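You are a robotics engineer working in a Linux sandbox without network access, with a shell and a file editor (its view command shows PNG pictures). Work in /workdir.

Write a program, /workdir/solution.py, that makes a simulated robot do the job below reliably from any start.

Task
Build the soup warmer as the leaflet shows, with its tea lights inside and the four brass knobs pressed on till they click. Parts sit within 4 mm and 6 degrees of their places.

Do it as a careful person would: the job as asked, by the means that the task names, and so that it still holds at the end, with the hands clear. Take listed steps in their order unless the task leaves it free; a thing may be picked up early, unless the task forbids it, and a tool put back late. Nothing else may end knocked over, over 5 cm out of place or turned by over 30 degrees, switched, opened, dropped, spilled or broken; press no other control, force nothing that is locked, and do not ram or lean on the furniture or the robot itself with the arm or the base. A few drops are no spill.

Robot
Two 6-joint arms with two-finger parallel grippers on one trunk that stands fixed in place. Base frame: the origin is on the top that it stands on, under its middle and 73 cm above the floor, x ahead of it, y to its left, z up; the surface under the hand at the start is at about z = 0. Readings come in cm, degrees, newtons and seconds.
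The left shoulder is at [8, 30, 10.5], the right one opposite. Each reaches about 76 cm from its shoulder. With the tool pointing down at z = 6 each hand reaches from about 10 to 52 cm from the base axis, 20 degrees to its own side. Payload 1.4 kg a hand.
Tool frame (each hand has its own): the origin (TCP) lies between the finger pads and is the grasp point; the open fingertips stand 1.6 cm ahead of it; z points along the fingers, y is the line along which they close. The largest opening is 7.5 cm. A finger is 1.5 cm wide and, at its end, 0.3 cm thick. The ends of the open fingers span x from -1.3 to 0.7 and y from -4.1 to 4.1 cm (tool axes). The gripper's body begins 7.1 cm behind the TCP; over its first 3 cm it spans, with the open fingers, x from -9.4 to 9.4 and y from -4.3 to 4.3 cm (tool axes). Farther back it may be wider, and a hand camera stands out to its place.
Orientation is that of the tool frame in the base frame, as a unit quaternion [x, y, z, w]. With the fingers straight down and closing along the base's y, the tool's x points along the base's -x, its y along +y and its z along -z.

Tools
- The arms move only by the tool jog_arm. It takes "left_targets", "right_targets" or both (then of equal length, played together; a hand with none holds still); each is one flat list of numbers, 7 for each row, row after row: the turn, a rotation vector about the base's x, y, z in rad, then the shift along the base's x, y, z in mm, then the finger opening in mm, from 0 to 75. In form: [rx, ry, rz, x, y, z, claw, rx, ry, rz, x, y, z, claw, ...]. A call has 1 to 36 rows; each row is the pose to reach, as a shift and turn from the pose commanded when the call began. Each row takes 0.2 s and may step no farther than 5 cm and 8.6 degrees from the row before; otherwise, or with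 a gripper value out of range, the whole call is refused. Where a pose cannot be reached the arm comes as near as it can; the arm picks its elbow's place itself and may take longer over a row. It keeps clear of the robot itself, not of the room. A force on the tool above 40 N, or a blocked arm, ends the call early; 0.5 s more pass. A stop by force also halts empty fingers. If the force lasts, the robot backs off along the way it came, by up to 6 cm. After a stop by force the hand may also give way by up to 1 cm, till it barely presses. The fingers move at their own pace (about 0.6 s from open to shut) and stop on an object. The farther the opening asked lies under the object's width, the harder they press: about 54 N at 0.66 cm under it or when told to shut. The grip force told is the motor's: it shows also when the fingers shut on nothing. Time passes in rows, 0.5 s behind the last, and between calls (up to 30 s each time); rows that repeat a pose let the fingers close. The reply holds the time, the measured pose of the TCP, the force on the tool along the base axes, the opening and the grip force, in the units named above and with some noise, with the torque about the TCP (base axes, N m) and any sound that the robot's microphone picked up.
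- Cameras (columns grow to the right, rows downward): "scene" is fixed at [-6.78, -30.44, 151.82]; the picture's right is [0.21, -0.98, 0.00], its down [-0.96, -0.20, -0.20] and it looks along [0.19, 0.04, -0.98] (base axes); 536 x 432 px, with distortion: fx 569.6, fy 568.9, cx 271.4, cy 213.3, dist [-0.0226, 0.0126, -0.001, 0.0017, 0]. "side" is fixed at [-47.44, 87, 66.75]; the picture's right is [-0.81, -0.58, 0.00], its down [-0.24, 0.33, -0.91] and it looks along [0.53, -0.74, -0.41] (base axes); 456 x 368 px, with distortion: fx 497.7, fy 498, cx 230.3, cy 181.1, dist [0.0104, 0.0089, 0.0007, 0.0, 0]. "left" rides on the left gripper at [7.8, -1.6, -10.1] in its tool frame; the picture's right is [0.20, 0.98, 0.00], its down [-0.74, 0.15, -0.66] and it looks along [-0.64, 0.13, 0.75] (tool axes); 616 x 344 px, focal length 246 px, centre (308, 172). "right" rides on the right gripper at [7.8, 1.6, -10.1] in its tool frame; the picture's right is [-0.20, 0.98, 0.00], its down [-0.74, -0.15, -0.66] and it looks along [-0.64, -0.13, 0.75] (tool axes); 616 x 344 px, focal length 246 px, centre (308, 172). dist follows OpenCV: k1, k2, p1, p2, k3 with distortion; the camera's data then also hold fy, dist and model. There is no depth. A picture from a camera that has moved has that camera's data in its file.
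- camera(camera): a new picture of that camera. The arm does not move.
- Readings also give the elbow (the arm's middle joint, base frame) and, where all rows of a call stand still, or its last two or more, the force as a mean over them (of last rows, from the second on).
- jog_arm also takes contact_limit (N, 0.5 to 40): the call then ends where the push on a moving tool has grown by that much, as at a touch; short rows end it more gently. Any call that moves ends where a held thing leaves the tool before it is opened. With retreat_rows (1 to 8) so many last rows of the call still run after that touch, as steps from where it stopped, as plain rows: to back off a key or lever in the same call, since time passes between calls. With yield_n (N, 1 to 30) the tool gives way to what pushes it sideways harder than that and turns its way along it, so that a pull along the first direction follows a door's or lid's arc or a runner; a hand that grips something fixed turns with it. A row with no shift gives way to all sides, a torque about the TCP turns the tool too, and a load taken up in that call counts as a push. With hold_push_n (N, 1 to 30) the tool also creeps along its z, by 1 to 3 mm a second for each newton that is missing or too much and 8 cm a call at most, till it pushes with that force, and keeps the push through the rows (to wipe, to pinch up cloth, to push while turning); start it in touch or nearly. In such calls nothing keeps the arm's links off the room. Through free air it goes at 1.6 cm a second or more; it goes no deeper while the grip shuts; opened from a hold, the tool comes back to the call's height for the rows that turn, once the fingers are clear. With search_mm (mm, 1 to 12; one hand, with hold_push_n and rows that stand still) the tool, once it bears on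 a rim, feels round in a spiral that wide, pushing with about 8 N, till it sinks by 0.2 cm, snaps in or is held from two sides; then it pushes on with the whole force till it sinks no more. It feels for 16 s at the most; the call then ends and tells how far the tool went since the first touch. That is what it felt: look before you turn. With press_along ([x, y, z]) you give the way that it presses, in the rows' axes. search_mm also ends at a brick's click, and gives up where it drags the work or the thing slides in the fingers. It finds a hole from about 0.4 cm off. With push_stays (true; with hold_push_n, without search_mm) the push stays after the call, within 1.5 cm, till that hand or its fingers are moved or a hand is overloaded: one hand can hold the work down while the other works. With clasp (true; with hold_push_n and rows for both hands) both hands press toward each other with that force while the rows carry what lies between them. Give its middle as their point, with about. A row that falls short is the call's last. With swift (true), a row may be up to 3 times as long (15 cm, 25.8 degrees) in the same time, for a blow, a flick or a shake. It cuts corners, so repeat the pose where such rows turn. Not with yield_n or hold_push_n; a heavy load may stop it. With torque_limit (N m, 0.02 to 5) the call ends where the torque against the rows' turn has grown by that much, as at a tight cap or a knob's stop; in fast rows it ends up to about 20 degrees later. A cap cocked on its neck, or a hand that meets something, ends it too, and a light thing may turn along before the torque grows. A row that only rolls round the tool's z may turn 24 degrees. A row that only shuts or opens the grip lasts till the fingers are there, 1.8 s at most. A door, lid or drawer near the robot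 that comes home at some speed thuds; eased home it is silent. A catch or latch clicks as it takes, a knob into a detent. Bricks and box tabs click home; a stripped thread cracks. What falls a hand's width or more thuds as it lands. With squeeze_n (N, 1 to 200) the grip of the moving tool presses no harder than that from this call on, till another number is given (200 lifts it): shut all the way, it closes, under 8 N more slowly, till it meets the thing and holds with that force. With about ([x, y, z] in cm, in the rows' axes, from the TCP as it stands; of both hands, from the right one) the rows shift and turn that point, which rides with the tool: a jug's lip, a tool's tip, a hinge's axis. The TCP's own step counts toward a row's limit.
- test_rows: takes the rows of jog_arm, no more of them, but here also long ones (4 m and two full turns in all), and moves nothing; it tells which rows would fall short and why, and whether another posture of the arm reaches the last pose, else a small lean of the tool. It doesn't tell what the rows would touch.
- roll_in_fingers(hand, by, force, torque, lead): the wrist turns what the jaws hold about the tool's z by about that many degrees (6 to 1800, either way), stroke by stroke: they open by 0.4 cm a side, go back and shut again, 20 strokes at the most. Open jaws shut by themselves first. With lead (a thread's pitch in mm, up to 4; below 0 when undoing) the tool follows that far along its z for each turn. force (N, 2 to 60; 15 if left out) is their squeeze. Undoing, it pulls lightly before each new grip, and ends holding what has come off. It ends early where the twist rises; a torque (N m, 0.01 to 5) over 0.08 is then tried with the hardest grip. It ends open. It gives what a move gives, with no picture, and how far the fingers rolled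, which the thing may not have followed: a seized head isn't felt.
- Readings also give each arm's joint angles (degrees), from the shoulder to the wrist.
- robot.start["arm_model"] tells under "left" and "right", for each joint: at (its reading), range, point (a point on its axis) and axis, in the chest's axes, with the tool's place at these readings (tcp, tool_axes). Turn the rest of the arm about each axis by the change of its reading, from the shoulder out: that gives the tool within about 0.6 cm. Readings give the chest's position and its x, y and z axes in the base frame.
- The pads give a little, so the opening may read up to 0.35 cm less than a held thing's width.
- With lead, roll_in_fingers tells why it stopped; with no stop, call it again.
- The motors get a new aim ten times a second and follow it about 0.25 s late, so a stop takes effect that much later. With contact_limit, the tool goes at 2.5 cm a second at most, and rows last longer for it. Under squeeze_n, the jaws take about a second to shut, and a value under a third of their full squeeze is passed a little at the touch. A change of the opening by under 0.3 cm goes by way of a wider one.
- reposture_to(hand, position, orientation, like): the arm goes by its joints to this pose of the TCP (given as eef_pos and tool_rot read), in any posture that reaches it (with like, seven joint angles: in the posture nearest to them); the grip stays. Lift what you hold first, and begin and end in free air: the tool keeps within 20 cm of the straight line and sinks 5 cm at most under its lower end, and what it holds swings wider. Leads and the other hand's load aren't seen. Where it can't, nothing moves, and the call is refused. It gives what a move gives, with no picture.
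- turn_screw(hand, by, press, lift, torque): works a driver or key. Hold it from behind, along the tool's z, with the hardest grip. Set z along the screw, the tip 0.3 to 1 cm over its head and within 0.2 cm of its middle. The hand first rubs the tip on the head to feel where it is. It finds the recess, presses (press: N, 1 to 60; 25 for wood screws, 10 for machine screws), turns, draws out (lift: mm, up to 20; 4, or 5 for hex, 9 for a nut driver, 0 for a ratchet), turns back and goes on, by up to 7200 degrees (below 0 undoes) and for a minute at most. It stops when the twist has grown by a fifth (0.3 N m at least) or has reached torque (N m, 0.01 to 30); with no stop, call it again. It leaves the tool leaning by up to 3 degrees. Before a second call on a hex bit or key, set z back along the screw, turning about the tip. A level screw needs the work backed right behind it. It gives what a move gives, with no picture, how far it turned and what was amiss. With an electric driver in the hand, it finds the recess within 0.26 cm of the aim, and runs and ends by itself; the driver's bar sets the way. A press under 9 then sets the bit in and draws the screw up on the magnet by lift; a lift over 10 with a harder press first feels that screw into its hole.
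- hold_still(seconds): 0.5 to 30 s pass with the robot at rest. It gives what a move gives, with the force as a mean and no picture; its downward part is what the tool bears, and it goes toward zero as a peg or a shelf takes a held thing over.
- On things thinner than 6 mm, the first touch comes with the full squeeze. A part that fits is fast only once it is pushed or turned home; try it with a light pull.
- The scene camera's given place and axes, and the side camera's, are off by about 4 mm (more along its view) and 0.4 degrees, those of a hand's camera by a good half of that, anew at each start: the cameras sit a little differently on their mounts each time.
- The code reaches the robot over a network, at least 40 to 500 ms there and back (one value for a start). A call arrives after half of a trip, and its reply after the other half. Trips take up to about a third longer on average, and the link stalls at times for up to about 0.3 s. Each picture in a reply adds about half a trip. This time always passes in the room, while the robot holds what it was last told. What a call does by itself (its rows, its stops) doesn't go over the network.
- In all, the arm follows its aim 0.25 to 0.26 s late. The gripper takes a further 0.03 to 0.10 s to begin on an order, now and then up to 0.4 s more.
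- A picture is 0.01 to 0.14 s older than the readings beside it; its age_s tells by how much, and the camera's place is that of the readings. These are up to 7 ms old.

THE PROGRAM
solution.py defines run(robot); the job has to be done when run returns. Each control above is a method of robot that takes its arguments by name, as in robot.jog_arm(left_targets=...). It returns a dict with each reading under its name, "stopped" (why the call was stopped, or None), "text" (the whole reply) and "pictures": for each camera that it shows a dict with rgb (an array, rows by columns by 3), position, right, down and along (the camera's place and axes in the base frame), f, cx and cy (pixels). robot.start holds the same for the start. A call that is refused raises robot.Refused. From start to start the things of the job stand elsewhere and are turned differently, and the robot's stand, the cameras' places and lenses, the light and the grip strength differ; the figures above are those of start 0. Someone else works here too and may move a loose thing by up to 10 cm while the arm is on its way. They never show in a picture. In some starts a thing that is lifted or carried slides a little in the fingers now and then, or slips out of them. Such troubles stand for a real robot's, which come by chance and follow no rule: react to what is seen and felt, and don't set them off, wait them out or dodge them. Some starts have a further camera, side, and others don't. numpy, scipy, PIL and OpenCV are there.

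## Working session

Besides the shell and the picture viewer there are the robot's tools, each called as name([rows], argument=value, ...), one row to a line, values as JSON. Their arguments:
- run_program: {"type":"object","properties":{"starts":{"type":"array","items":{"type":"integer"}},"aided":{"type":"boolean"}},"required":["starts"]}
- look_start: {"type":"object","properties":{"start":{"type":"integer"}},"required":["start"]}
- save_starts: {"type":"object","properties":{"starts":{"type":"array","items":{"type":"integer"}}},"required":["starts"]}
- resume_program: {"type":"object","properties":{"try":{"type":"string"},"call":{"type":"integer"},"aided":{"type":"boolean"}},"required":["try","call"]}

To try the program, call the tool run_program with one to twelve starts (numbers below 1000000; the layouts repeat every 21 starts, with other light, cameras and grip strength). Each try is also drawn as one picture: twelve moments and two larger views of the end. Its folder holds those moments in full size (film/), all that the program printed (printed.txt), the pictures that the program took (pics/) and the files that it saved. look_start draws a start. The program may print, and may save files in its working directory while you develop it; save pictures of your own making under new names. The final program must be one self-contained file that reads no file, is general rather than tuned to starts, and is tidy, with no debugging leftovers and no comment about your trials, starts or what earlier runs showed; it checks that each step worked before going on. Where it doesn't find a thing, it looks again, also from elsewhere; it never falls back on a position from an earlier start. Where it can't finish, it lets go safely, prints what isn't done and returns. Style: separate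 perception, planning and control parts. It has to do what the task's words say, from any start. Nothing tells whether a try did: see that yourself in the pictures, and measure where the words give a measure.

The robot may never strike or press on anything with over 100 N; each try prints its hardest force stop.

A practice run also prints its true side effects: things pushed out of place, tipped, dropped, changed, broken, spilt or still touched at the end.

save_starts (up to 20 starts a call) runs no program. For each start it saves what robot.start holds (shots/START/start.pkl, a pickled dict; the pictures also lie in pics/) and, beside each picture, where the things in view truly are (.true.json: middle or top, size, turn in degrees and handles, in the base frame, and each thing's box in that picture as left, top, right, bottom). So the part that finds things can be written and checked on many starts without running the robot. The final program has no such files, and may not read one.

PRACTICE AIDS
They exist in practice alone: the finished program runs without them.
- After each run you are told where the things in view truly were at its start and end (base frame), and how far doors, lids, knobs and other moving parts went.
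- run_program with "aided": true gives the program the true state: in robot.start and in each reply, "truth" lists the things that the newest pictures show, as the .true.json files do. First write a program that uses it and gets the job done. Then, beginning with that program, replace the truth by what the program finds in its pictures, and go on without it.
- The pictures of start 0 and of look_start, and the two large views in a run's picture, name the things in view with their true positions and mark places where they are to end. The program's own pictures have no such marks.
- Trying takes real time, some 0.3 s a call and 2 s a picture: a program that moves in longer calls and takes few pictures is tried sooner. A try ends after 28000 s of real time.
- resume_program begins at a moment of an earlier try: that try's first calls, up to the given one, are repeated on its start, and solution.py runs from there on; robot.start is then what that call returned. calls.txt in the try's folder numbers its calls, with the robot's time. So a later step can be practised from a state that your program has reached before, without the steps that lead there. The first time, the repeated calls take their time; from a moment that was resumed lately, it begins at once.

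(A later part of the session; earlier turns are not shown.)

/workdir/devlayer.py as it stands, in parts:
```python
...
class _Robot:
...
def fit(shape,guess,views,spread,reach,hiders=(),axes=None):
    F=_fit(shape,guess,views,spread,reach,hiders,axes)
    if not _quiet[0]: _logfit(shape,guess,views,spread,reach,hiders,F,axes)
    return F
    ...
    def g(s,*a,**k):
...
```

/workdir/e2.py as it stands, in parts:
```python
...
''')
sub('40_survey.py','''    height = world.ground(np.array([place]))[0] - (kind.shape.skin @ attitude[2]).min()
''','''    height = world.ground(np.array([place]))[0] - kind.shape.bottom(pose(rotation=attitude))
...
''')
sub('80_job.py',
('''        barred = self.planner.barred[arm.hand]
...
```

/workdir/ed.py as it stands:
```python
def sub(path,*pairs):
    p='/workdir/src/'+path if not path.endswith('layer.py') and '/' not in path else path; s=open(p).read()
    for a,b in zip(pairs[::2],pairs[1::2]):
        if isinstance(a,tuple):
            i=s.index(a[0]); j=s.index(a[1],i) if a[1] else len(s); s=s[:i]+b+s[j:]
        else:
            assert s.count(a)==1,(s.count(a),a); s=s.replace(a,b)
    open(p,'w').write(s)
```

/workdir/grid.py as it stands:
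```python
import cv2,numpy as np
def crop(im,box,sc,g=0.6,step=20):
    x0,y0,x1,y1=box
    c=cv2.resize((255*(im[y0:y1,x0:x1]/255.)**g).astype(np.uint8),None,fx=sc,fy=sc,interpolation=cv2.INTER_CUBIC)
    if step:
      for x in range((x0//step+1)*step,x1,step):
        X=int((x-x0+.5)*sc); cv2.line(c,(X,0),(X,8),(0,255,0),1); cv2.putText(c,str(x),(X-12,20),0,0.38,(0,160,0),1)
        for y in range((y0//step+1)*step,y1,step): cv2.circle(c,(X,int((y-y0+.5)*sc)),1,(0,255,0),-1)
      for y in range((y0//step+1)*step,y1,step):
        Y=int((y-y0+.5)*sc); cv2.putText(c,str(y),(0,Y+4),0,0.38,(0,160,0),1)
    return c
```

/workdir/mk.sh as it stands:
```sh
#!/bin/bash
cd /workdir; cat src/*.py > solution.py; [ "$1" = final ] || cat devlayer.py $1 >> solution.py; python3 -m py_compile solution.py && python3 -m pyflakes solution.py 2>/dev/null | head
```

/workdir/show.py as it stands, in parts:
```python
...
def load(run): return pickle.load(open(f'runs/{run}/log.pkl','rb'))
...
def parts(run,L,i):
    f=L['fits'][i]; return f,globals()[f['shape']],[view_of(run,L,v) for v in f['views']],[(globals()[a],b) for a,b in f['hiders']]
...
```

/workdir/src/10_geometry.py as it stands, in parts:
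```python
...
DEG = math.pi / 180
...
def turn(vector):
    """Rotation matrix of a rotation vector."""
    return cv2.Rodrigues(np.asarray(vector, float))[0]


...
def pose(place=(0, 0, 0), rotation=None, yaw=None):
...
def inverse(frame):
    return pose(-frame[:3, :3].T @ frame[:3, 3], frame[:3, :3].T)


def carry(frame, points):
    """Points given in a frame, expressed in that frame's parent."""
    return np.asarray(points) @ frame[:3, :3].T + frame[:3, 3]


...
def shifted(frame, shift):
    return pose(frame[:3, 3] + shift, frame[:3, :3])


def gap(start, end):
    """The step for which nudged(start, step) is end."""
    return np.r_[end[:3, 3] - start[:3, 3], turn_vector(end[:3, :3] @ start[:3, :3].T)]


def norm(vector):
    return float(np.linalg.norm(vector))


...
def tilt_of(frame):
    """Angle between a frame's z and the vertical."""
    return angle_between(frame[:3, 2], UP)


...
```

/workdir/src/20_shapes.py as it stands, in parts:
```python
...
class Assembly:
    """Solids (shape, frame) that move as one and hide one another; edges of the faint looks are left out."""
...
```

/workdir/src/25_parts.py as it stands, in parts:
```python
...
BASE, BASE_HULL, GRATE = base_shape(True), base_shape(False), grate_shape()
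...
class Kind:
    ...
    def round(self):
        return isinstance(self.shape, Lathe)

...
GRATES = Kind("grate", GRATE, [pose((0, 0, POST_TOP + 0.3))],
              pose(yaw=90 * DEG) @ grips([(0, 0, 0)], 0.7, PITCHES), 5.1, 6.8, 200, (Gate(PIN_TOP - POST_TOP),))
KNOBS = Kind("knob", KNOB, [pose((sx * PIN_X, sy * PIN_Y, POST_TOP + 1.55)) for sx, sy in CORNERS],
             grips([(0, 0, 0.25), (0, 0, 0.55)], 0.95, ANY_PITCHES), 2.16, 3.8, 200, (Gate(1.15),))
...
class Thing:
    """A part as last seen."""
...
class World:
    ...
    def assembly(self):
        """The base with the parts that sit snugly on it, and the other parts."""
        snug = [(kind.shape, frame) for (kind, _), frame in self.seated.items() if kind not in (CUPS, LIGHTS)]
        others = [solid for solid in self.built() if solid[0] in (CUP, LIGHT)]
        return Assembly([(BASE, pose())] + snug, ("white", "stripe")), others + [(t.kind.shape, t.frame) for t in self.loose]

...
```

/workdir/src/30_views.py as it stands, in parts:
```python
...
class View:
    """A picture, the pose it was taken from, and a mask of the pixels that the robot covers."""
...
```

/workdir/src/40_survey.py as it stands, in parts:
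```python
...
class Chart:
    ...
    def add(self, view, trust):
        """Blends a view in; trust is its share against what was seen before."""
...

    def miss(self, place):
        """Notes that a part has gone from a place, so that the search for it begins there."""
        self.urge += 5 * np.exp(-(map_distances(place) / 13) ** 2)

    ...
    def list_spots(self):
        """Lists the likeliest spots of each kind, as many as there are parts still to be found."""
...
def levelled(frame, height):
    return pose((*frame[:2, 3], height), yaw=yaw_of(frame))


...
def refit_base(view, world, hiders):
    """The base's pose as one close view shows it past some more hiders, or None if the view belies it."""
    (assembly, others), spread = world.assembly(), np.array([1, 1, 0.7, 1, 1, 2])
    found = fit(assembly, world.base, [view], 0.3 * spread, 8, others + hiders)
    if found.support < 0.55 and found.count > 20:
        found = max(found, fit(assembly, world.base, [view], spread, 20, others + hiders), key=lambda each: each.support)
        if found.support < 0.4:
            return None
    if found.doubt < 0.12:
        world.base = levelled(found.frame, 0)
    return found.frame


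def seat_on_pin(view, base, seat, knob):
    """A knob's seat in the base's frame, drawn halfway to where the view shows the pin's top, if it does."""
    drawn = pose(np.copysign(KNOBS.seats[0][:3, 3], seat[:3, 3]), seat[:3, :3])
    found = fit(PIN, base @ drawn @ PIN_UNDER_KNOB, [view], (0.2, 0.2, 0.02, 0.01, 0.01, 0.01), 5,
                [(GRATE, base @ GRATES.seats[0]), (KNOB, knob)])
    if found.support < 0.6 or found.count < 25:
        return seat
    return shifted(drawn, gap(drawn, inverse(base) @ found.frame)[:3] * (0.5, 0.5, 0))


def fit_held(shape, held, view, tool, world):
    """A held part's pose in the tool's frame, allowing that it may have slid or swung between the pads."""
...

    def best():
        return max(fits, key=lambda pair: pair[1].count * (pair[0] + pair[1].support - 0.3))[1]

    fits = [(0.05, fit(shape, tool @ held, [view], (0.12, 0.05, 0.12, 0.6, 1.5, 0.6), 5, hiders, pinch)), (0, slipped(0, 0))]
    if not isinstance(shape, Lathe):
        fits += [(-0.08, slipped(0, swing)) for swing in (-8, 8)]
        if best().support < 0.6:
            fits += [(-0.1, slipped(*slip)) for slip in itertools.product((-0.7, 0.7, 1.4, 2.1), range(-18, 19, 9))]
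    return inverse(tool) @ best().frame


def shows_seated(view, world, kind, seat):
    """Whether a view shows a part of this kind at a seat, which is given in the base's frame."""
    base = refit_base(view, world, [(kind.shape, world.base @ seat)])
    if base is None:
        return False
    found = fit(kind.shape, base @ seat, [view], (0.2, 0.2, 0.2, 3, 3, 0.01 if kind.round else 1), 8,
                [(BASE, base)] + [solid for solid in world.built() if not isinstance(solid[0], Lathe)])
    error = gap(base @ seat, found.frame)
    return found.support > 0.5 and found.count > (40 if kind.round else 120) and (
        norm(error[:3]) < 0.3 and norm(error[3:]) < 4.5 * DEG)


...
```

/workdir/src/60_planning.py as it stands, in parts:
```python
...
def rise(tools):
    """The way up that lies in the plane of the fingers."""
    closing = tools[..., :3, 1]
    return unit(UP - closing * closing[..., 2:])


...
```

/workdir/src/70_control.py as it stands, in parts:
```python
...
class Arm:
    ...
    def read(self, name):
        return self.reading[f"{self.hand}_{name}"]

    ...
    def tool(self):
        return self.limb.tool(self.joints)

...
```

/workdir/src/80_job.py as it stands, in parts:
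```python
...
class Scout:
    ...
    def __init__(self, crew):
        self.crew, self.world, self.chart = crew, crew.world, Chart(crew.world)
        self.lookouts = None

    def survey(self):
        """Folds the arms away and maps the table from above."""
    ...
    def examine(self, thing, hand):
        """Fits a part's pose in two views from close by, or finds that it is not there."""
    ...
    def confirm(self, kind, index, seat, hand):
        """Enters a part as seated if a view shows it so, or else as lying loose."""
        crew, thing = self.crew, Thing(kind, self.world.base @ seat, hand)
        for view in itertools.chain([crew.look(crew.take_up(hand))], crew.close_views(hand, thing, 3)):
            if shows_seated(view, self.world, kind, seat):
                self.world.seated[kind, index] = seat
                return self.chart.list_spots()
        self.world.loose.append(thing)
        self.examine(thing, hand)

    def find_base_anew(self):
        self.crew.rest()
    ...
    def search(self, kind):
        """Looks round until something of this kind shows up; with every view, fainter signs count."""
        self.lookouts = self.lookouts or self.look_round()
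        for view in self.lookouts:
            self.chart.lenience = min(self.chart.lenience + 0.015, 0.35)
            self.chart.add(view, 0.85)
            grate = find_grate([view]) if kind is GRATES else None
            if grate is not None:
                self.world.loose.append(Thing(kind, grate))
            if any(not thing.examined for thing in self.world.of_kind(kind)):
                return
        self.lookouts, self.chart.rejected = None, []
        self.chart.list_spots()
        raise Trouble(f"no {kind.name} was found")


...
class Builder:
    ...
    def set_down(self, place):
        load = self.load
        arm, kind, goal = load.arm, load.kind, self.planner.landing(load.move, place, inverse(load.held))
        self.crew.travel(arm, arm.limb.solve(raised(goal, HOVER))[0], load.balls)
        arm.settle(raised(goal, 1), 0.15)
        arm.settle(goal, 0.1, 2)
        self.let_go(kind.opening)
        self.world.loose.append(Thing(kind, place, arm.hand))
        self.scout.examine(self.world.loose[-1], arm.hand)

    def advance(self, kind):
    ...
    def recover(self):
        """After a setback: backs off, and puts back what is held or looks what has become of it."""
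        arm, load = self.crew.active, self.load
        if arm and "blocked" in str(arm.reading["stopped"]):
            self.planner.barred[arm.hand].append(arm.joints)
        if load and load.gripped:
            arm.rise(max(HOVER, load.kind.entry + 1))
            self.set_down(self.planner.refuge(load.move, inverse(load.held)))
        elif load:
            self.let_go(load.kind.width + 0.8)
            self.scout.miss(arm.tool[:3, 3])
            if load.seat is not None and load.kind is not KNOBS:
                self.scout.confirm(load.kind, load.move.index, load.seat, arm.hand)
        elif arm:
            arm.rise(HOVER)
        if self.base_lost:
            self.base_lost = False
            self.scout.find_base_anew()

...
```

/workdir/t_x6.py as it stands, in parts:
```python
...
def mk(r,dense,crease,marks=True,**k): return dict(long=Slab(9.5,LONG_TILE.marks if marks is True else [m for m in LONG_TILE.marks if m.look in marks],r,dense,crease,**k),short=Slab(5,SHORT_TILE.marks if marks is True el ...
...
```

View /workdir/v/a.png

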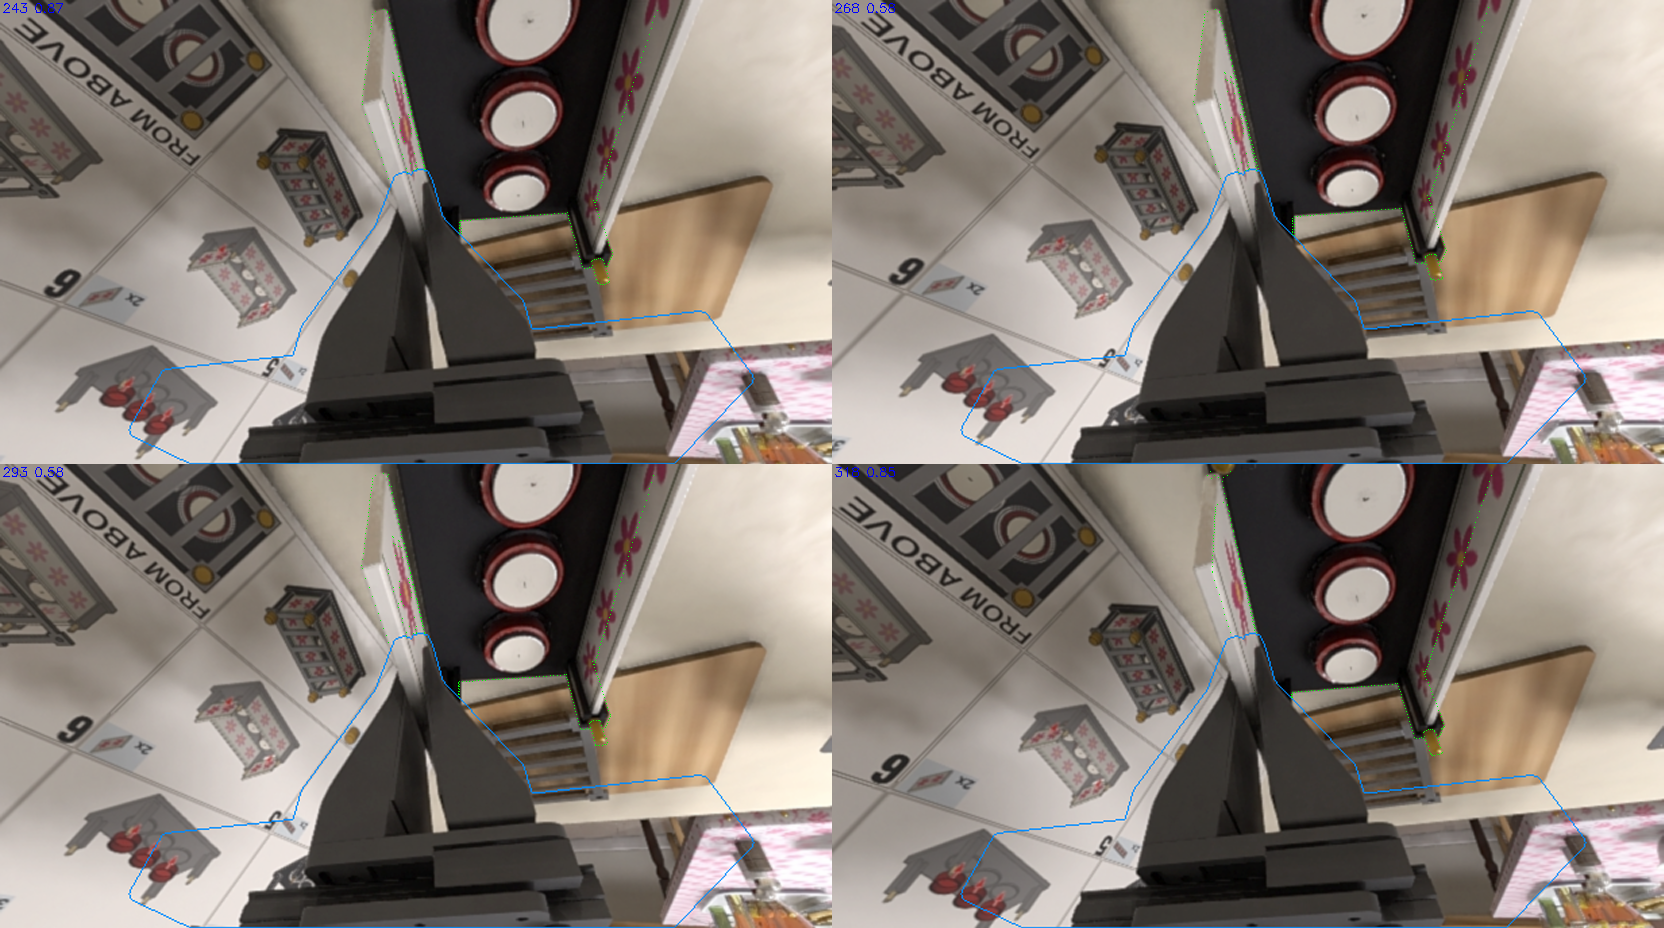

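```bash
cd /workdir; cat > t_h0.py <<'EOF'
# collects sequences of held fits for tiles and the grate
exec(open('show.py').read().split("if __name__")[0])
NM={'LONG_TILE':'long flower tile','SHORT_TILE':'short flower tile','GRATE':'warmer grate'}
EP=[]
for run in sys.argv[1:]:
    L=load(run); last=None; seen=set()
    shut=[i+1 for i,c in enumerate(L['calls']) if 'squeeze_n' in c[1]]
    for i,f in enumerate(L['fits']):
        if f['shape'] not in NM or f['axes'] is None or f['n'] in seen: continue
        seen.add(f['n']); ep=max(s for s in shut if s<f['n'])
        f,S,V,H=parts(run,L,i); v=V[0]; v.cues={}; v.colours=v.colours.astype(np.float16); tool=f['axes']@pose((0,0,-.4))
        if ep!=last: EP.append(dict(run=run,shape=f['shape'],n=f['n'],held=inverse(tool)@f['guess'],frames=[])); last=ep
        if len(EP[-1]['frames'])>=12: continue
        T=L['calls'][f['n']-1][2].get('truth',[]); k=[t for t in T if t['name']==NM[f['shape']]]; b=[t for t in T if t['name']=='warmer base']
        bf=[g for g in L['fits'][i:i+30] if g['n']==f['n'] and g['shape']=='BASE']
        EP[-1]['frames'].append(dict(n=f['n'],view=v.__dict__,tool=tool,base=H[0][1],true=min(k,key=lambda t:norm(np.array(t['centre'])-f['guess'][:3,3])) if k else None,tb=b[0] if b else None,B=max(bf,key=lambda g:g['F'][1])['F'][0] if bf else None))
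pickle.dump(EP,open('held.pkl','wb')); print(len(EP),sum(len(e['frames']) for e in EP))
EOF
OMP_NUM_THREADS=1 python3 t_h0.py 024_start19 024_start3 023_start19 023_start3 022_start14 022_start19 021_start1 020_start18 020_start5
cat > t_h1.py <<'EOF'
exec(open('dev.py').read())
EP=pickle.load(open('held.pkl','rb'))
def mkview(d):
    v=View.__new__(View); v.__dict__=dict(d); v.colours=v.colours.astype(np.float32); v.cues={}; return v
class W: pass
def err(fr,K):
    t=fr['true']
    if t is None: return np.full(4,np.nan)
    if fr['B'] is not None and fr['tb']:
        B=fr['B']; Bt=pose(fr['tb']['centre'][:2]+[0],yaw=fr['tb']['yaw']*DEG); Bt=min(Bt@GRATES.spins,key=lambda F:norm(gap(B,F)[3:]))
        S=inverse(B)@K; e=S[:3,:3].T@(S[:3,3]-carry(inverse(Bt),np.array(t['centre'])))
        return np.r_[e*10,tilt_of(S)/DEG-t['tilt']]
    return np.r_[np.nan,np.nan,(K[2,3]-t['centre'][2])*10,tilt_of(K)/DEG-t['tilt']]
if sys.argv[0].endswith('t_h1.py'):
  for e in EP[int(sys.argv[1])::2]:
    shape=globals()[e['shape']]; held=e['held']
    for fr in e['frames']:
        v=mkview(fr['view']); tool=fr['tool']; H=[(BASE,fr['base'])]; pinch=tool@pose((0,0,.4))
        def slipped(sag,swing):
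            guess = shifted(pinch, -rise(tool) * sag) @ pose(rotation=turn([0, swing * DEG, 0])) @ inverse(pinch) @ tool @ held
            return fit(shape, guess, [v], (0.4, 0.05, 0.5, 0.6, 5, 0.6), 12, H, pinch)
        m=lambda f:f.count*(f.support-0.3)
        near=fit(shape, tool @ held, [v], (0.12, 0.05, 0.12, 0.6, 1.5, 0.6), 5, H, pinch)
        mid=max([slipped(0,s) for s in (0,-8,8)],key=m); far=near
        if near.support<0.6: far=max([slipped(*s) for s in itertools.product((-0.7,0.7,1.4,2.1),range(-18,19,9))],key=m)
        best=max((near,mid,far),key=m); q=lambda f:np.nanmax(abs(err(fr,f.frame))*(1,1,.7,1.5))
        good=min((near,mid,far),key=q) if fr['true'] else near
        good=near if not q(near)>q(good)+2 else good
        if best is not near and m(best)>m(near)+4 or good is not near: print(e['run'][:3],e['run'][9:],e['shape'][:4],fr['n'],' | '.join(f"{'*' if f is good else ' '}s{f.support:.2f} n{f.count} m{m(f):.0f} e{q(f):.0f}" for f in (near,mid,far)),flush=True)
        held=inverse(tool)@good.frame
EOF
(OMP_NUM_THREADS=1 python3 t_h1.py 0 > o1.txt 2>&1 & OMP_NUM_THREADS=1 python3 t_h1.py 1 > o2.txt 2>&1; wait); cat o1.txt o2.txt | grep -v Warn | grep -v "best=max" | sort | head -80
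```

```text
46 370
020 18 GRAT 538 *s0.59 n494 m145 e1 |  s0.59 n494 m146 e1 |  s0.62 n494 m158 e1
020 18 GRAT 545 *s0.56 n494 m128 e1 |  s0.56 n494 m131 e1 |  s0.57 n493 m133 e1
020 18 LONG 433 *s0.49 n98 m19 e2 |  s0.69 n66 m25 e9 |  s0.63 n76 m25 e5
020 18 SHOR 455 *s0.66 n109 m39 e1 |  s0.71 n106 m43 e1 | *s0.66 n109 m39 e1
020 18 SHOR 501 *s0.59 n102 m29 e0 |  s0.60 n103 m31 e4 |  s0.62 n104 m33 e5
020 5 LONG 290  s0.41 n97 m11 e15 | *s0.86 n80 m45 e2 |  s0.86 n80 m45 e2
020 5 LONG 295  s0.44 n78 m11 e15 | *s0.83 n75 m40 e2 |  s0.85 n75 m41 e3
020 5 LONG 302  s0.50 n107 m22 e12 |  s0.87 n116 m67 e2 | *s0.89 n115 m68 e2
020 5 LONG 307  s0.25 n113 m-6 e14 |  s0.84 n117 m63 e2 | *s0.85 n118 m65 e1
020 5 LONG 319 *s0.33 n98 m3 e1 |  s0.27 n85 m-2 e3 |  s0.71 n84 m34 e7
020 5 LONG 322 *s0.22 n99 m-8 e4 |  s0.33 n89 m3 e7 |  s0.65 n103 m36 e15
020 5 LONG 325 *s0.18 n139 m-16 e3 |  s0.30 n147 m0 e6 |  s0.77 n104 m49 e5
020 5 LONG 330 *s0.30 n104 m0 e4 |  s0.47 n115 m19 e2 |  s0.29 n68 m-0 e16
020 5 LONG 333  s0.27 n125 m-3 e4 | *s0.43 n114 m15 e1 |  s0.71 n102 m42 e8
020 5 SHOR 491 *s0.60 n99 m29 e1 |  s0.69 n86 m34 e1 |  s0.72 n74 m31 e2
020 5 SHOR 530 *s0.57 n86 m23 e2 |  s0.67 n76 m28 e4 |  s0.71 n64 m26 e0
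021 1 GRAT 487 *s0.58 n519 m147 e1 |  s0.60 n519 m157 e1 |  s0.60 n519 m157 e1
021 1 GRAT 491 *s0.52 n520 m115 e0 |  s0.53 n521 m122 e0 |  s0.52 n520 m116 e0
021 1 LONG 278 *s0.78 n93 m44 e1 |  s0.85 n88 m48 e1 | *s0.78 n93 m44 e1
021 1 LONG 325 *s0.70 n86 m35 e1 |  s0.79 n90 m44 e3 | *s0.70 n86 m35 e1
021 1 LONG 334 *s0.72 n84 m35 e1 |  s0.82 n82 m42 e2 | *s0.72 n84 m35 e1
021 1 LONG 337 *s0.74 n80 m35 e1 |  s0.81 n78 m39 e3 | *s0.74 n80 m35 e1
021 1 SHOR 434 *s0.53 n117 m27 e1 |  s0.58 n110 m30 e2 |  s0.58 n110 m31 e4
021 1 SHOR 455 *s0.54 n97 m24 e1 |  s0.54 n97 m24 e1 |  s0.71 n75 m31 e9
021 1 SHOR 457 *s0.54 n77 m18 e1 |  s0.54 n76 m19 e1 |  s0.60 n75 m23 e4
022 14 LONG 407 *s0.81 n85 m43 e1 |  s0.85 n89 m49 e2 | *s0.81 n85 m43 e1
022 14 SHOR 514 *s0.56 n113 m30 e2 |  s0.70 n93 m37 e1 |  s0.70 n104 m41 e7
022 19 GRAT 561 *s0.63 n521 m170 e0 |  s0.64 n521 m176 e0 | *s0.63 n521 m170 e0
022 19 GRAT 568 *s0.59 n522 m153 e1 |  s0.60 n523 m157 e1 |  s0.44 n529 m75 e4
022 19 LONG 346 *s0.56 n101 m26 e1 |  s0.57 n81 m22 e10 |  s0.83 n61 m32 e12
022 19 LONG 354 *s0.59 n101 m29 e6 |  s0.62 n99 m32 e6 |  s0.88 n61 m36 e14
022 19 LONG 366 *s0.59 n98 m29 e3 |  s0.59 n80 m23 e13 |  s0.87 n63 m36 e16
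022 19 LONG 380 *s0.54 n122 m30 e3 |  s0.65 n95 m33 e2 |  s0.67 n95 m35 e1
022 19 LONG 382 *s0.57 n110 m30 e3 |  s0.66 n87 m31 e3 |  s0.70 n88 m35 e6
022 19 SHOR 508 *s0.61 n91 m28 e1 |  s0.60 n126 m38 e3 | *s0.61 n91 m28 e1
022 19 SHOR 512 *s0.34 n126 m6 e3 |  s0.41 n124 m14 e2 |  s0.44 n123 m17 e3
022 19 SHOR 514 *s0.43 n135 m17 e2 |  s0.43 n133 m17 e3 |  s0.49 n125 m24 e3
022 19 SHOR 521 *s0.48 n131 m23 e2 |  s0.49 n132 m25 e3 |  s0.53 n120 m28 e7
022 19 SHOR 525 *s0.48 n125 m22 e3 |  s0.48 n126 m23 e3 |  s0.67 n75 m28 e9
022 19 SHOR 531 *s0.51 n119 m25 e3 |  s0.55 n118 m29 e3 |  s0.55 n113 m28 e7
022 19 SHOR 536 *s0.03 n42 m-11 e2 |  s0.04 n25 m-7 e14 |  s0.00 n12 m-4 e14
023 19 LONG 360 *s0.55 n94 m23 e2 |  s0.61 n95 m30 e5 |  s0.66 n87 m31 e14
023 19 LONG 363 *s0.58 n93 m26 e3 |  s0.61 n94 m29 e5 |  s0.88 n60 m35 e15
023 19 LONG 365 *s0.57 n93 m26 e5 |  s0.62 n94 m30 e6 |  s0.72 n61 m26 e14
023 19 SHOR 471  s0.23 n129 m-9 e25 |  s0.38 n134 m11 e21 | *s0.61 n158 m49 e1
023 19 SHOR 480 *s0.42 n157 m19 e1 |  s0.45 n156 m24 e2 |  s0.44 n157 m22 e1
023 3 GRAT 845 *s0.60 n526 m158 e0 |  s0.61 n527 m163 e0 | *s0.60 n526 m158 e0
023 3 GRAT 855 *s0.59 n526 m150 e2 |  s0.59 n526 m151 e2 |  s0.59 n526 m155 e1
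023 3 LONG 311 *s0.64 n115 m39 e0 |  s0.67 n115 m43 e0 | *s0.64 n115 m39 e0
023 3 LONG 353 *s0.63 n127 m42 e0 |  s0.75 n110 m49 e1 | *s0.63 n127 m42 e0
024 19 LONG 354 *s0.53 n99 m22 e1 |  s0.57 n98 m27 e4 |  s0.80 n62 m31 e13
024 19 LONG 363 *s0.56 n99 m25 e4 |  s0.59 n97 m28 e6 |  s0.89 n61 m36 e17
024 19 LONG 372 *s0.55 n99 m25 e1 |  s0.58 n99 m28 e3 |  s0.89 n61 m36 e15
024 19 LONG 401 *s0.56 n89 m23 e2 |  s0.62 n89 m28 e4 |  s0.82 n61 m32 e13
024 19 LONG 403 *s0.56 n89 m24 e3 |  s0.59 n89 m26 e4 |  s0.80 n60 m30 e13
024 19 LONG 406 *s0.56 n89 m23 e6 |  s0.60 n89 m26 e7 |  s0.78 n60 m29 e18
024 19 LONG 409 *s0.58 n89 m24 e7 |  s0.62 n90 m29 e9 |  s0.80 n59 m29 e14
024 3 LONG 376 *s0.76 n98 m45 e3 |  s0.80 n99 m50 e2 | *s0.76 n98 m45 e3
024 3 SHOR 482 *s0.60 n114 m34 e3 |  s0.65 n116 m40 e2 | *s0.60 n114 m34 e3
024 3 SHOR 485 *s0.61 n118 m37 e2 |  s0.66 n118 m42 e1 | *s0.61 n118 m37 e2
```

```bash
cd /workdir; cat > t_h2.py <<'EOF'
exec(open('t_h1.py').read().split("if sys.argv[0].endswith('t_h1")[0])
exec("class Slab"+open('t_x6.py').read().split("class Slab")[1].split("if sys.argv")[0])
def variant(shape,held,v,tool,H,o):
    pinch=tool@pose((0,0,.4)); m=lambda f:f.count*(f.support-0.15)
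    def slipped(sag,swing):
        guess = shifted(pinch, -rise(tool) * sag) @ pose(rotation=turn([0, swing * DEG, 0])) @ inverse(pinch) @ tool @ held
        return fit(shape, guess, [v], (o.get('w',0.4), 0.05, o.get('w',0.4), 0.6, 5, 0.6), 12, H, pinch)
    if o.get('none'): return held
    s=o.get('s',0.12); F=[(0,fit(shape, tool @ held, [v], (s, o.get('y',0.05), s, o.get('a',0.6), o.get('b',1.5), o.get('a',0.6)), 5, H, pinch)),(o.get('p',6),slipped(0,0))]
    if F[0][1].support<0.5: F+=[(10,slipped(0,s)) for s in (-8,8)]
    return inverse(tool)@max(F,key=lambda p:m(p[1])-p[0])[1].frame
def run_variant(label,o):
    E={'LONG_TILE':[],'SHORT_TILE':[]}; sh=mk(0.12,o.get('dense',0),o.get('crease',0),o.get('marks',True))
    for e in EP:
        if e['shape']=='GRATE' or (e['run'],e['shape'])==('020_start5','LONG_TILE') and e['n']<340 or (e['run'],e['n'])==('023_start19',471): continue
        shape=sh['long' if e['shape'][0]=='L' else 'short']; held=e['held']; R=[]
        for fr in e['frames'][:8]:
            held=variant(shape,held,mkview(fr['view']),fr['tool'],[(BASE,fr['base'])],o); K=fr['tool']@held
            if fr['B'] is not None and fr['true'] and 10.3<fr['true']['centre'][2]<13.9:
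                x=err(fr,K); S=inverse(fr['B'])@K; x[0]*=np.sign(S[:3,0]@(inverse(fr['B'])@fr['tool'])[:3,0])*-1; R.append(x)
        if R: E[e['shape']].append(np.mean(R,0))
    for k,M in E.items(): M=np.array(M); print(label,k[:4],len(M),'mean',M.mean(0).round(1),'sd',M.std(0).round(2),'max',abs(M).max(0).round(1),flush=True)
for a in sys.argv[1:]: run_variant(a,eval('dict('+a+')'))
EOF
(OMP_NUM_THREADS=1 python3 t_h2.py none=1 s=0.12 s=0.05 "marks=()" "marks=('red',)" > o1.txt 2>&1 & OMP_NUM_THREADS=1 python3 t_h2.py "marks=(),dense=6"  "marks=(),dense=6,crease=1" "marks=(),dense=6,crease=2" "marks=(),dense=6,s=0.06,y=0.02,a=0.3" "dense=6,s=0.06,y=0.02,a=0.3" > o2.txt 2>&1; wait); cat o1.txt o2.txt | sed -E 's/ +/ /g'
```

```text
none=1 LONG 22 mean [ 1. 0.7 -1.5 0. ] sd [1.36 1.55 2.07 0.22] max [3.3 5.9 9.3 0.5]
none=1 SHOR 15 mean [ 0.2 -0. -0.7 0.3] sd [2.43 0.42 1.65 0.42] max [6.3 0.8 4. 1.6]
s=0.12 LONG 22 mean [ 0.3 0.6 -1.6 -0. ] sd [1. 1.46 2.33 0.32] max [2.1 5.6 9.7 0.7]
s=0.12 SHOR 15 mean [-0.2 -0. -0.1 0.1] sd [1.08 0.41 1.12 0.25] max [2.3 0.9 2.5 0.5]
s=0.05 LONG 22 mean [ 0.5 0.7 -1.7 0. ] sd [1.05 1.51 2.09 0.36] max [2.9 5.7 8.6 0.8]
s=0.05 SHOR 15 mean [ 0.1 -0. -0.7 0.3] sd [1.24 0.41 1.32 0.29] max [3.1 0.9 2.4 0.6]
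marks=() LONG 22 mean [ 0.2 0.6 -1.6 0.1] sd [0.81 1.52 2.35 0.34] max [1.6 5.6 9.8 0.8]
marks=() SHOR 15 mean [-0.2 -0. -0.2 0.1] sd [1.22 0.41 1.35 0.26] max [2.7 1. 2.6 0.5]
marks=('red',) LONG 22 mean [ 0.2 0.7 -1.5 -0. ] sd [0.96 1.47 2.31 0.35] max [1.9 5.6 9.6 0.7]
marks=('red',) SHOR 15 mean [-0.2 -0. -0. 0.1] sd [1.07 0.4 1.1 0.26] max [2.4 0.9 2.5 0.5]
marks=(),dense=6 LONG 22 mean [ 0.2 0.6 -1.6 0.1] sd [0.77 1.51 2.39 0.35] max [ 1.5 5.6 10.1 0.8]
marks=(),dense=6 SHOR 15 mean [-0.1 -0. -0.2 0.1] sd [1.26 0.41 1.38 0.28] max [2.8 1. 2.6 0.5]
marks=(),dense=6,crease=1 LONG 22 mean [ 0.3 0.6 -1.4 0.2] sd [0.73 1.51 2.45 0.33] max [ 1.5 5.6 10. 0.8]
marks=(),dense=6,crease=1 SHOR 15 mean [-0.2 -0. -0. 0.3] sd [1.45 0.4 1.65 0.6 ] max [4.1 1. 4.5 2.3]
marks=(),dense=6,crease=2 LONG 22 mean [ 0.1 0.8 -1. 0.2] sd [0.86 1.51 2.67 0.32] max [1.9 5.8 9.7 0.7]
marks=(),dense=6,crease=2 SHOR 15 mean [-0.1 0. -0.1 0.1] sd [1.25 0.4 1.14 0.28] max [2.8 0.8 2.4 0.5]
marks=(),dense=6,s=0.06,y=0.02,a=0.3 LONG 22 mean [ 0.2 0.6 -1.6 0. ] sd [0.71 1.5 2.36 0.33] max [ 1.5 5.7 10. 0.8]
marks=(),dense=6,s=0.06,y=0.02,a=0.3 SHOR 15 mean [ 0. -0. -0.3 0.1] sd [1.33 0.41 1.45 0.25] max [3. 0.9 2.9 0.5]
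dense=6,s=0.06,y=0.02,a=0.3 LONG 22 mean [ 0.3 0.6 -1.5 -0. ] sd [0.84 1.49 2.28 0.35] max [1.9 5.7 9.8 1. ]
dense=6,s=0.06,y=0.02,a=0.3 SHOR 15 mean [ 0.1 -0. -0.4 0.2] sd [1.16 0.41 1.24 0.25] max [2.8 0.9 2.5 0.5]
```

```bash
cd /workdir; cat > t_b1.py <<'EOF'
exec(open('t_x2.py').read().split("if sys.argv[0].endswith('t_x2")[0])
def assembly_of(L,f):
    st=[s for s in L['states'] if s[0]<=f['n']][-1][2]
    return Assembly([(BASE,pose())]+[(globals()[k].shape,fr) for k,i,fr in st['seated'] if k not in('CUPS','LIGHTS')],('white','stripe'))
sp=np.array([1,1,.7,1,1,2])
for run in sys.argv[1:]:
    L=load(run); seen=set(); n=0; S_=[]
    for i,f in enumerate(L['fits']):
        if f['shape']!='BASE' or f['n'] in seen or f['reach']!=8 or not f['hiders'] or f['hiders'][-1][0] in ('CUP','LIGHT'): continue
        seen.add(f['n']); n+=1
        if n%2 and f['F'][1]>0.7: continue
        f,S,V,H=parts(run,L,i); A=assembly_of(L,f)
        F=[fit(A,f['guess'],V,0.3*sp,r,H) for r in (8,5,3)]; F.append(fit(A,F[0].frame,V,0.3*sp,5,H)); S_.append([x.support for x in F])
        if np.ptp([x.support for x in F])>0.08: print(run[:3],run[9:],f['n'],f['hiders'][-1][0][:5],' | '.join(f"{x.support:.2f} {norm(gap(f['guess'],x.frame)[:3])*10:.1f}" for x in F))
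    print(run,len(S_),np.mean(S_,0).round(3),np.max(S_,1).mean().round(3))
EOF
(OMP_NUM_THREADS=1 python3 t_b1.py 024_start19 023_start3 > o1.txt 2>&1 & OMP_NUM_THREADS=1 python3 t_b1.py 023_start19 024_start3 > o2.txt 2>&1; wait); cat o1.txt o2.txt | head -60
```

```text
024 19 359 LONG_ 0.58 5.8 | 0.58 5.7 | 0.90 1.4 | 0.63 6.2
024 19 363 LONG_ 0.58 6.9 | 0.57 6.9 | 0.90 3.7 | 0.63 7.6
024 19 372 LONG_ 0.85 6.7 | 0.85 6.8 | 0.71 5.6 | 0.86 6.6
024 19 403 LONG_ 0.66 4.6 | 0.65 4.7 | 0.90 1.6 | 0.68 5.1
024 19 406 LONG_ 0.55 8.1 | 0.51 7.6 | 0.84 4.7 | 0.58 8.9
024 19 409 LONG_ 0.52 9.2 | 0.86 7.2 | 0.57 5.4 | 0.55 10.0
024 19 441 LONG_ 0.41 4.7 | 0.39 4.8 | 0.26 5.1 | 0.39 5.1
024_start19 12 [0.73 0.75 0.81 0.74] 0.855
023 3 1146 KNOB 0.60 1.9 | 0.60 2.0 | 0.51 0.9 | 0.60 2.0
023 3 1150 KNOB 0.60 2.1 | 0.59 2.2 | 0.48 1.5 | 0.60 2.2
023 3 1185 KNOB 0.60 2.0 | 0.60 2.1 | 0.50 1.1 | 0.60 2.1
023 3 1210 KNOB 0.61 2.2 | 0.61 2.1 | 0.53 1.9 | 0.61 2.2
023 3 1231 KNOB 0.60 2.1 | 0.61 2.0 | 0.52 1.5 | 0.60 2.1
023_start3 94 [0.77 0.77 0.77 0.78] 0.777
023 19 365 LONG_ 0.59 5.7 | 0.59 5.7 | 0.89 2.1 | 0.66 6.4
023 19 368 LONG_ 0.65 5.4 | 0.64 5.4 | 0.84 3.1 | 0.71 5.7
023_start19 30 [0.86 0.86 0.88 0.87] 0.886
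024_start3 41 [0.77 0.77 0.77 0.77] 0.776
```

```bash
cd /workdir; cat > e3.py <<'EOF'
from ed import sub
sub('40_survey.py',
('    (assembly, others), spread','def seat_on_pin'),
'''    (assembly, others), fits = world.assembly(), []
    for spread, reach in ((0.3, 3), (0.3, 8), (1, 20)):
        fits.append(fit(assembly, world.base, [view], spread * np.array([1, 1, 0.7, 1, 1, 2]), reach, others + hiders))
        found = max(fits, key=lambda each: each.support)
        if found.support > (0.85 if reach == 3 else 0.6) or found.count <= 20:
            break
    if found.support < 0.4 and found.count > 20:
        return None
    if found.doubt < 0.12 and found.support > 0.55:
        world.base = levelled(found.frame, 0)
    return found.frame


''',
('    def best():','def shows_seated'),
'''    def best():
        return max(fits, key=lambda pair: pair[1].count * (pair[1].support - 0.15) - pair[0])[1]

    # Each fit is paired with the number of edge points that it must gain to be believed.
    fits = [(0, fit(shape, tool @ held, [view], (0.12, 0.05, 0.12, 0.6, 1.5, 0.6), 5, hiders, pinch)), (5, slipped(0, 0))]
    if not isinstance(shape, Lathe):
        fits += [(12, slipped(0, swing)) for swing in (-8, 8)]
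        if best().support < 0.5:
            fits += [(20, slipped(*slip)) for slip in itertools.product((-0.7, 0.7, 1.4, 2.1), range(-18, 19, 9))]
    return inverse(tool) @ best().frame


''')
EOF
python3 e3.py; ./mk.sh; cat > t_slip.py <<'EOF'
import pickle,sys,numpy as np,glob,os
from scipy.spatial.transform import Rotation as R
np.set_printoptions(precision=1,suppress=True)
for p in sorted(sum([glob.glob(f'runs/{a}*/log.pkl') for a in sys.argv[1:]],[])):
    C=pickle.load(open(p,'rb'))['calls']; out=[]; lifts=0; T=[]; hold=None
    for n,(c,k,e) in enumerate(C,1):
        if c=='camera' and e.get('truth'):
            T=e['truth']
            if hold:
                h,name,rel,cnt,pos,q=hold; t=[t for t in T if t['name']==name]
                if t and cnt<2:
                    r=min((R.from_quat(q).inv().apply(np.array(x['centre'])-pos) for x in t),key=lambda r:np.linalg.norm(r-rel))
                    if np.linalg.norm(r-rel)>(0.5 if cnt==0 else 0.8): out.append(f"{n}:{name.split()[0]}/{'lift' if cnt==0 else 'carry'} {r-rel}")
                    hold[2]=r
                hold[3]+=1
        elif c=='jog_arm':
            h='left' if 'left_targets' in k else 'right'; pos=np.array(e[h+'_eef_pos']); q=e[h+'_tool_rot']
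            if 'squeeze_n' in k and T:
                w=e[h+'_grip_width']; cand=[t for t in T if 'base' not in t['name']]
                if not cand or w<0.2: continue
                t=min(cand,key=lambda t:np.linalg.norm((np.array(t['centre'])-pos)*(1,.5 if 'tile' in t['name'] else 1,1))); hold=[h,t['name'],R.from_quat(q).inv().apply(np.array(t['centre'])-pos),0,pos,q]; lifts+=1
            elif hold and k[h+'_targets'][-1]>0: hold=None
            elif hold: hold[4],hold[5]=pos,q
    print(p.split('/')[1],lifts,*out)
EOF
python3 t_slip.py 016 019 02 | sed -E 's/ +/ /g' | cut -c1-260
```

```text
016_start1 9 75:candle/carry [-0.1 0.8 -0.4]
016_start10 15 174:tea/carry [ 0.5 -0.4 -0.6] 349:long/carry [-0.4 0.9 0.9] 430:short/carry [-0.2 0.2 -0.8]
016_start11 17 136:candle/carry [ 0.1 -1.7 -0. ] 179:candle/carry [-0. 0. -0.8] 219:tea/carry [-1.1 -1.6 0.1] 820:warmer/carry [ 0.9 -1.6 -0. ]
016_start13 17 375:long/lift [ 0.4 -0.1 2. ]
016_start14 5
016_start17 18 140:candle/carry [-0.2 -1.3 0.2] 210:tea/carry [-0.1 -1.3 0.3]
016_start4 18 75:candle/carry [-1.9 -0.4 -0.3] 111:candle/carry [-0.3 -1.3 0. ] 164:candle/carry [-0.8 -0.1 0.6] 201:tea/carry [ 0.1 -1.2 -0. ] 244:tea/carry [-1.4 0.3 -0.3] 327:long/carry [ 0.8 -0.3 0.2] 635:short/carry [-0.6 -0.6 -0. ] 672:short/carry [-2.1 
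016_start5 0
016_start6 14 77:candle/carry [1. 0. 0.3] 114:candle/carry [0.8 1. 0.5] 656:tea/carry [-0.9 -0.2 -0.2] 739:long/carry [-0.7 -0.6 0.2] 777:long/carry [-1. -0.9 0.3] 828:short/carry [ 0.9 -0.5 -0.1] 912:warmer/carry [ 0.7 -0.4 0.2] 952:brass/carry [ 0.1 -2.2 0.1
016_start7 19 113:candle/carry [-0.8 -1.1 0.6] 626:brass/carry [ 0.7 -0.4 0.2] 846:brass/carry [-0.3 -0.7 -0.6]
016_start8 13 198:tea/carry [ 0.2 -0.8 -0.2] 261:tea/carry [-0.3 -0.9 -0.2] 670:brass/carry [ 0.9 -0.8 0.2]
016_start9 6 79:candle/carry [ 0.2 2. -0. ] 114:candle/carry [ 0.9 1.1 -0.1] 188:tea/carry [-0.7 -0.4 -0.1] 237:tea/carry [ 2.1 -0.8 -0.4]
019_start1 0
019_start11 0
019_start12 0
019_start14 0
019_start15 0
019_start16 0
019_start18 0
019_start19 0
019_start3 0
019_start6 0
019_start8 0
019_start9 0
020_start18 15 79:candle/carry [ 1.1 -2.2 -0.1] 126:candle/carry [-0.2 -0.8 0.2] 222:candle/carry [ 1. -1. -0.1] 252:tea/carry [ 0.1 -1.7 0. ] 295:tea/carry [ 0.7 -1.8 -0.1] 328:tea/carry [ 0.3 -1.5 -0.1] 381:long/carry [ 0.9 -0.7 -0.8] 420:long/lift [-2. 1.2 
020_start5 17 146:candle/carry [-0.4 0. -0.7] 248:tea/carry [-0.6 0.2 -0.8]
021_start1 17 108:candle/carry [ 0. 0.8 -0.3] 737:brass/carry [ 0.6 -0.4 0.5]
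021_start14 7
022_start14 17
022_start19 17 152:candle/carry [ 0.2 -1.3 -0. ] 257:tea/carry [ 1.3 -1.2 -0. ] 512:short/carry [ 0.3 0.1 -1. ] 973:brass/lift [ 0.7 -0.9 3.7]
023_start19 10 150:candle/carry [ 0.1 -1.3 0. ] 264:tea/carry [ 1.3 -1.1 0.1] 471:short/lift [ 1. -0.1 2.2] 475:short/carry [ 0.2 0.1 -0.8]
023_start3 20 117:candle/carry [-0.4 -0.2 -0.7]
024_start19 11 158:candle/carry [ 0.2 -1.2 0.1] 231:tea/carry [ 1.4 -1. -0.2] 467:long/lift [ 1. -0.2 3.8]
024_start3 17 114:candle/carry [-0.5 -0.1 -0.7]
```

```bash
cd /workdir; cat > e4.py <<'EOF'
from ed import sub
sub('80_job.py',
'''        self.world.loose.append(thing)
        self.examine(thing, hand)

''','''        self.enter(kind, thing.frame, hand)

    def enter(self, kind, frame, hand):
        """Enters a part where it should have come to rest, and looks whether it has."""
        self.world.loose.append(Thing(kind, frame, hand))
        self.examine(self.world.loose[-1], hand)

''',
'''        self.world.loose.append(Thing(kind, place, arm.hand))
        self.scout.examine(self.world.loose[-1], arm.hand)
''','''        self.scout.enter(kind, place, arm.hand)
''',
'''            if load.seat is not None and load.kind is not KNOBS:
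''','''            if load.seat is None:
                self.scout.enter(load.kind, load.move.pick, arm.hand)
            elif load.kind is not KNOBS:
''',
'''        self.lookouts, self.chart.rejected = None, []
        self.chart.list_spots()
''','''        self.lookouts = None
        self.chart.pardon(kind)
''')
sub('40_survey.py','''    def miss(self, place):''','''    def pardon(self, kind):
        """Gives the rejected spots another chance."""
        if not kind.round:
            self.world.loose += [Thing(kind, thing.frame) for thing in self.rejected if thing.kind is kind]
        self.rejected = []
        self.list_spots()

    def miss(self, place):''')
EOF
python3 e4.py; ./mk.sh; cat > t_h3.py <<'EOF'
exec(open('t_h1.py').read().split("if sys.argv[0].endswith('t_h1")[0])
for e in EP[int(sys.argv[1])::2]:
    shape=globals()[e['shape']]; held=e['held']; Q=[]
    if e['shape']=='GRATE': continue
    for fr in e['frames']:
        w=W(); w.base=fr['base']; held=fit_held(shape,held,mkview(fr['view']),fr['tool'],w)
        if fr['true']: Q.append(round(np.nanmax(abs(err(fr,fr['tool']@held))*(1,1,.7,1.5))))
    if max(Q)>3: print(e['run'],e['shape'],e['n'],Q,flush=True)
EOF
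(OMP_NUM_THREADS=1 python3 t_h3.py 0 > o1.txt 2>&1 & OMP_NUM_THREADS=1 python3 t_h3.py 1 > o2.txt 2>&1; wait); cat o1.txt o2.txt
```

```text
024_start19 LONG_TILE 397 [1, 2, 3, 6, 7]
023_start19 LONG_TILE 355 [1, 2, 3, 5, 5, 1, 2, 2, 2, 2, 2]
023_start3 SHORT_TILE 757 [2, 3, 3, 2, 2, 2, 2, 2, 4, 2, 2, 2]
022_start19 LONG_TILE 338 [0, 1, 1, 4, 6, 4, 3, 3, 5, 3, 3, 3]
020_start18 LONG_TILE 420 [25, 1, 1, 1, 2, 1]
020_start5 LONG_TILE 280 [1, 1, 2, 2, 1, 1, 1, 7, 15, 14, 11, 25]
024_start19 LONG_TILE 345 [1, 1, 1, 3, 4, 1]
024_start19 LONG_TILE 436 [1, 7]
```

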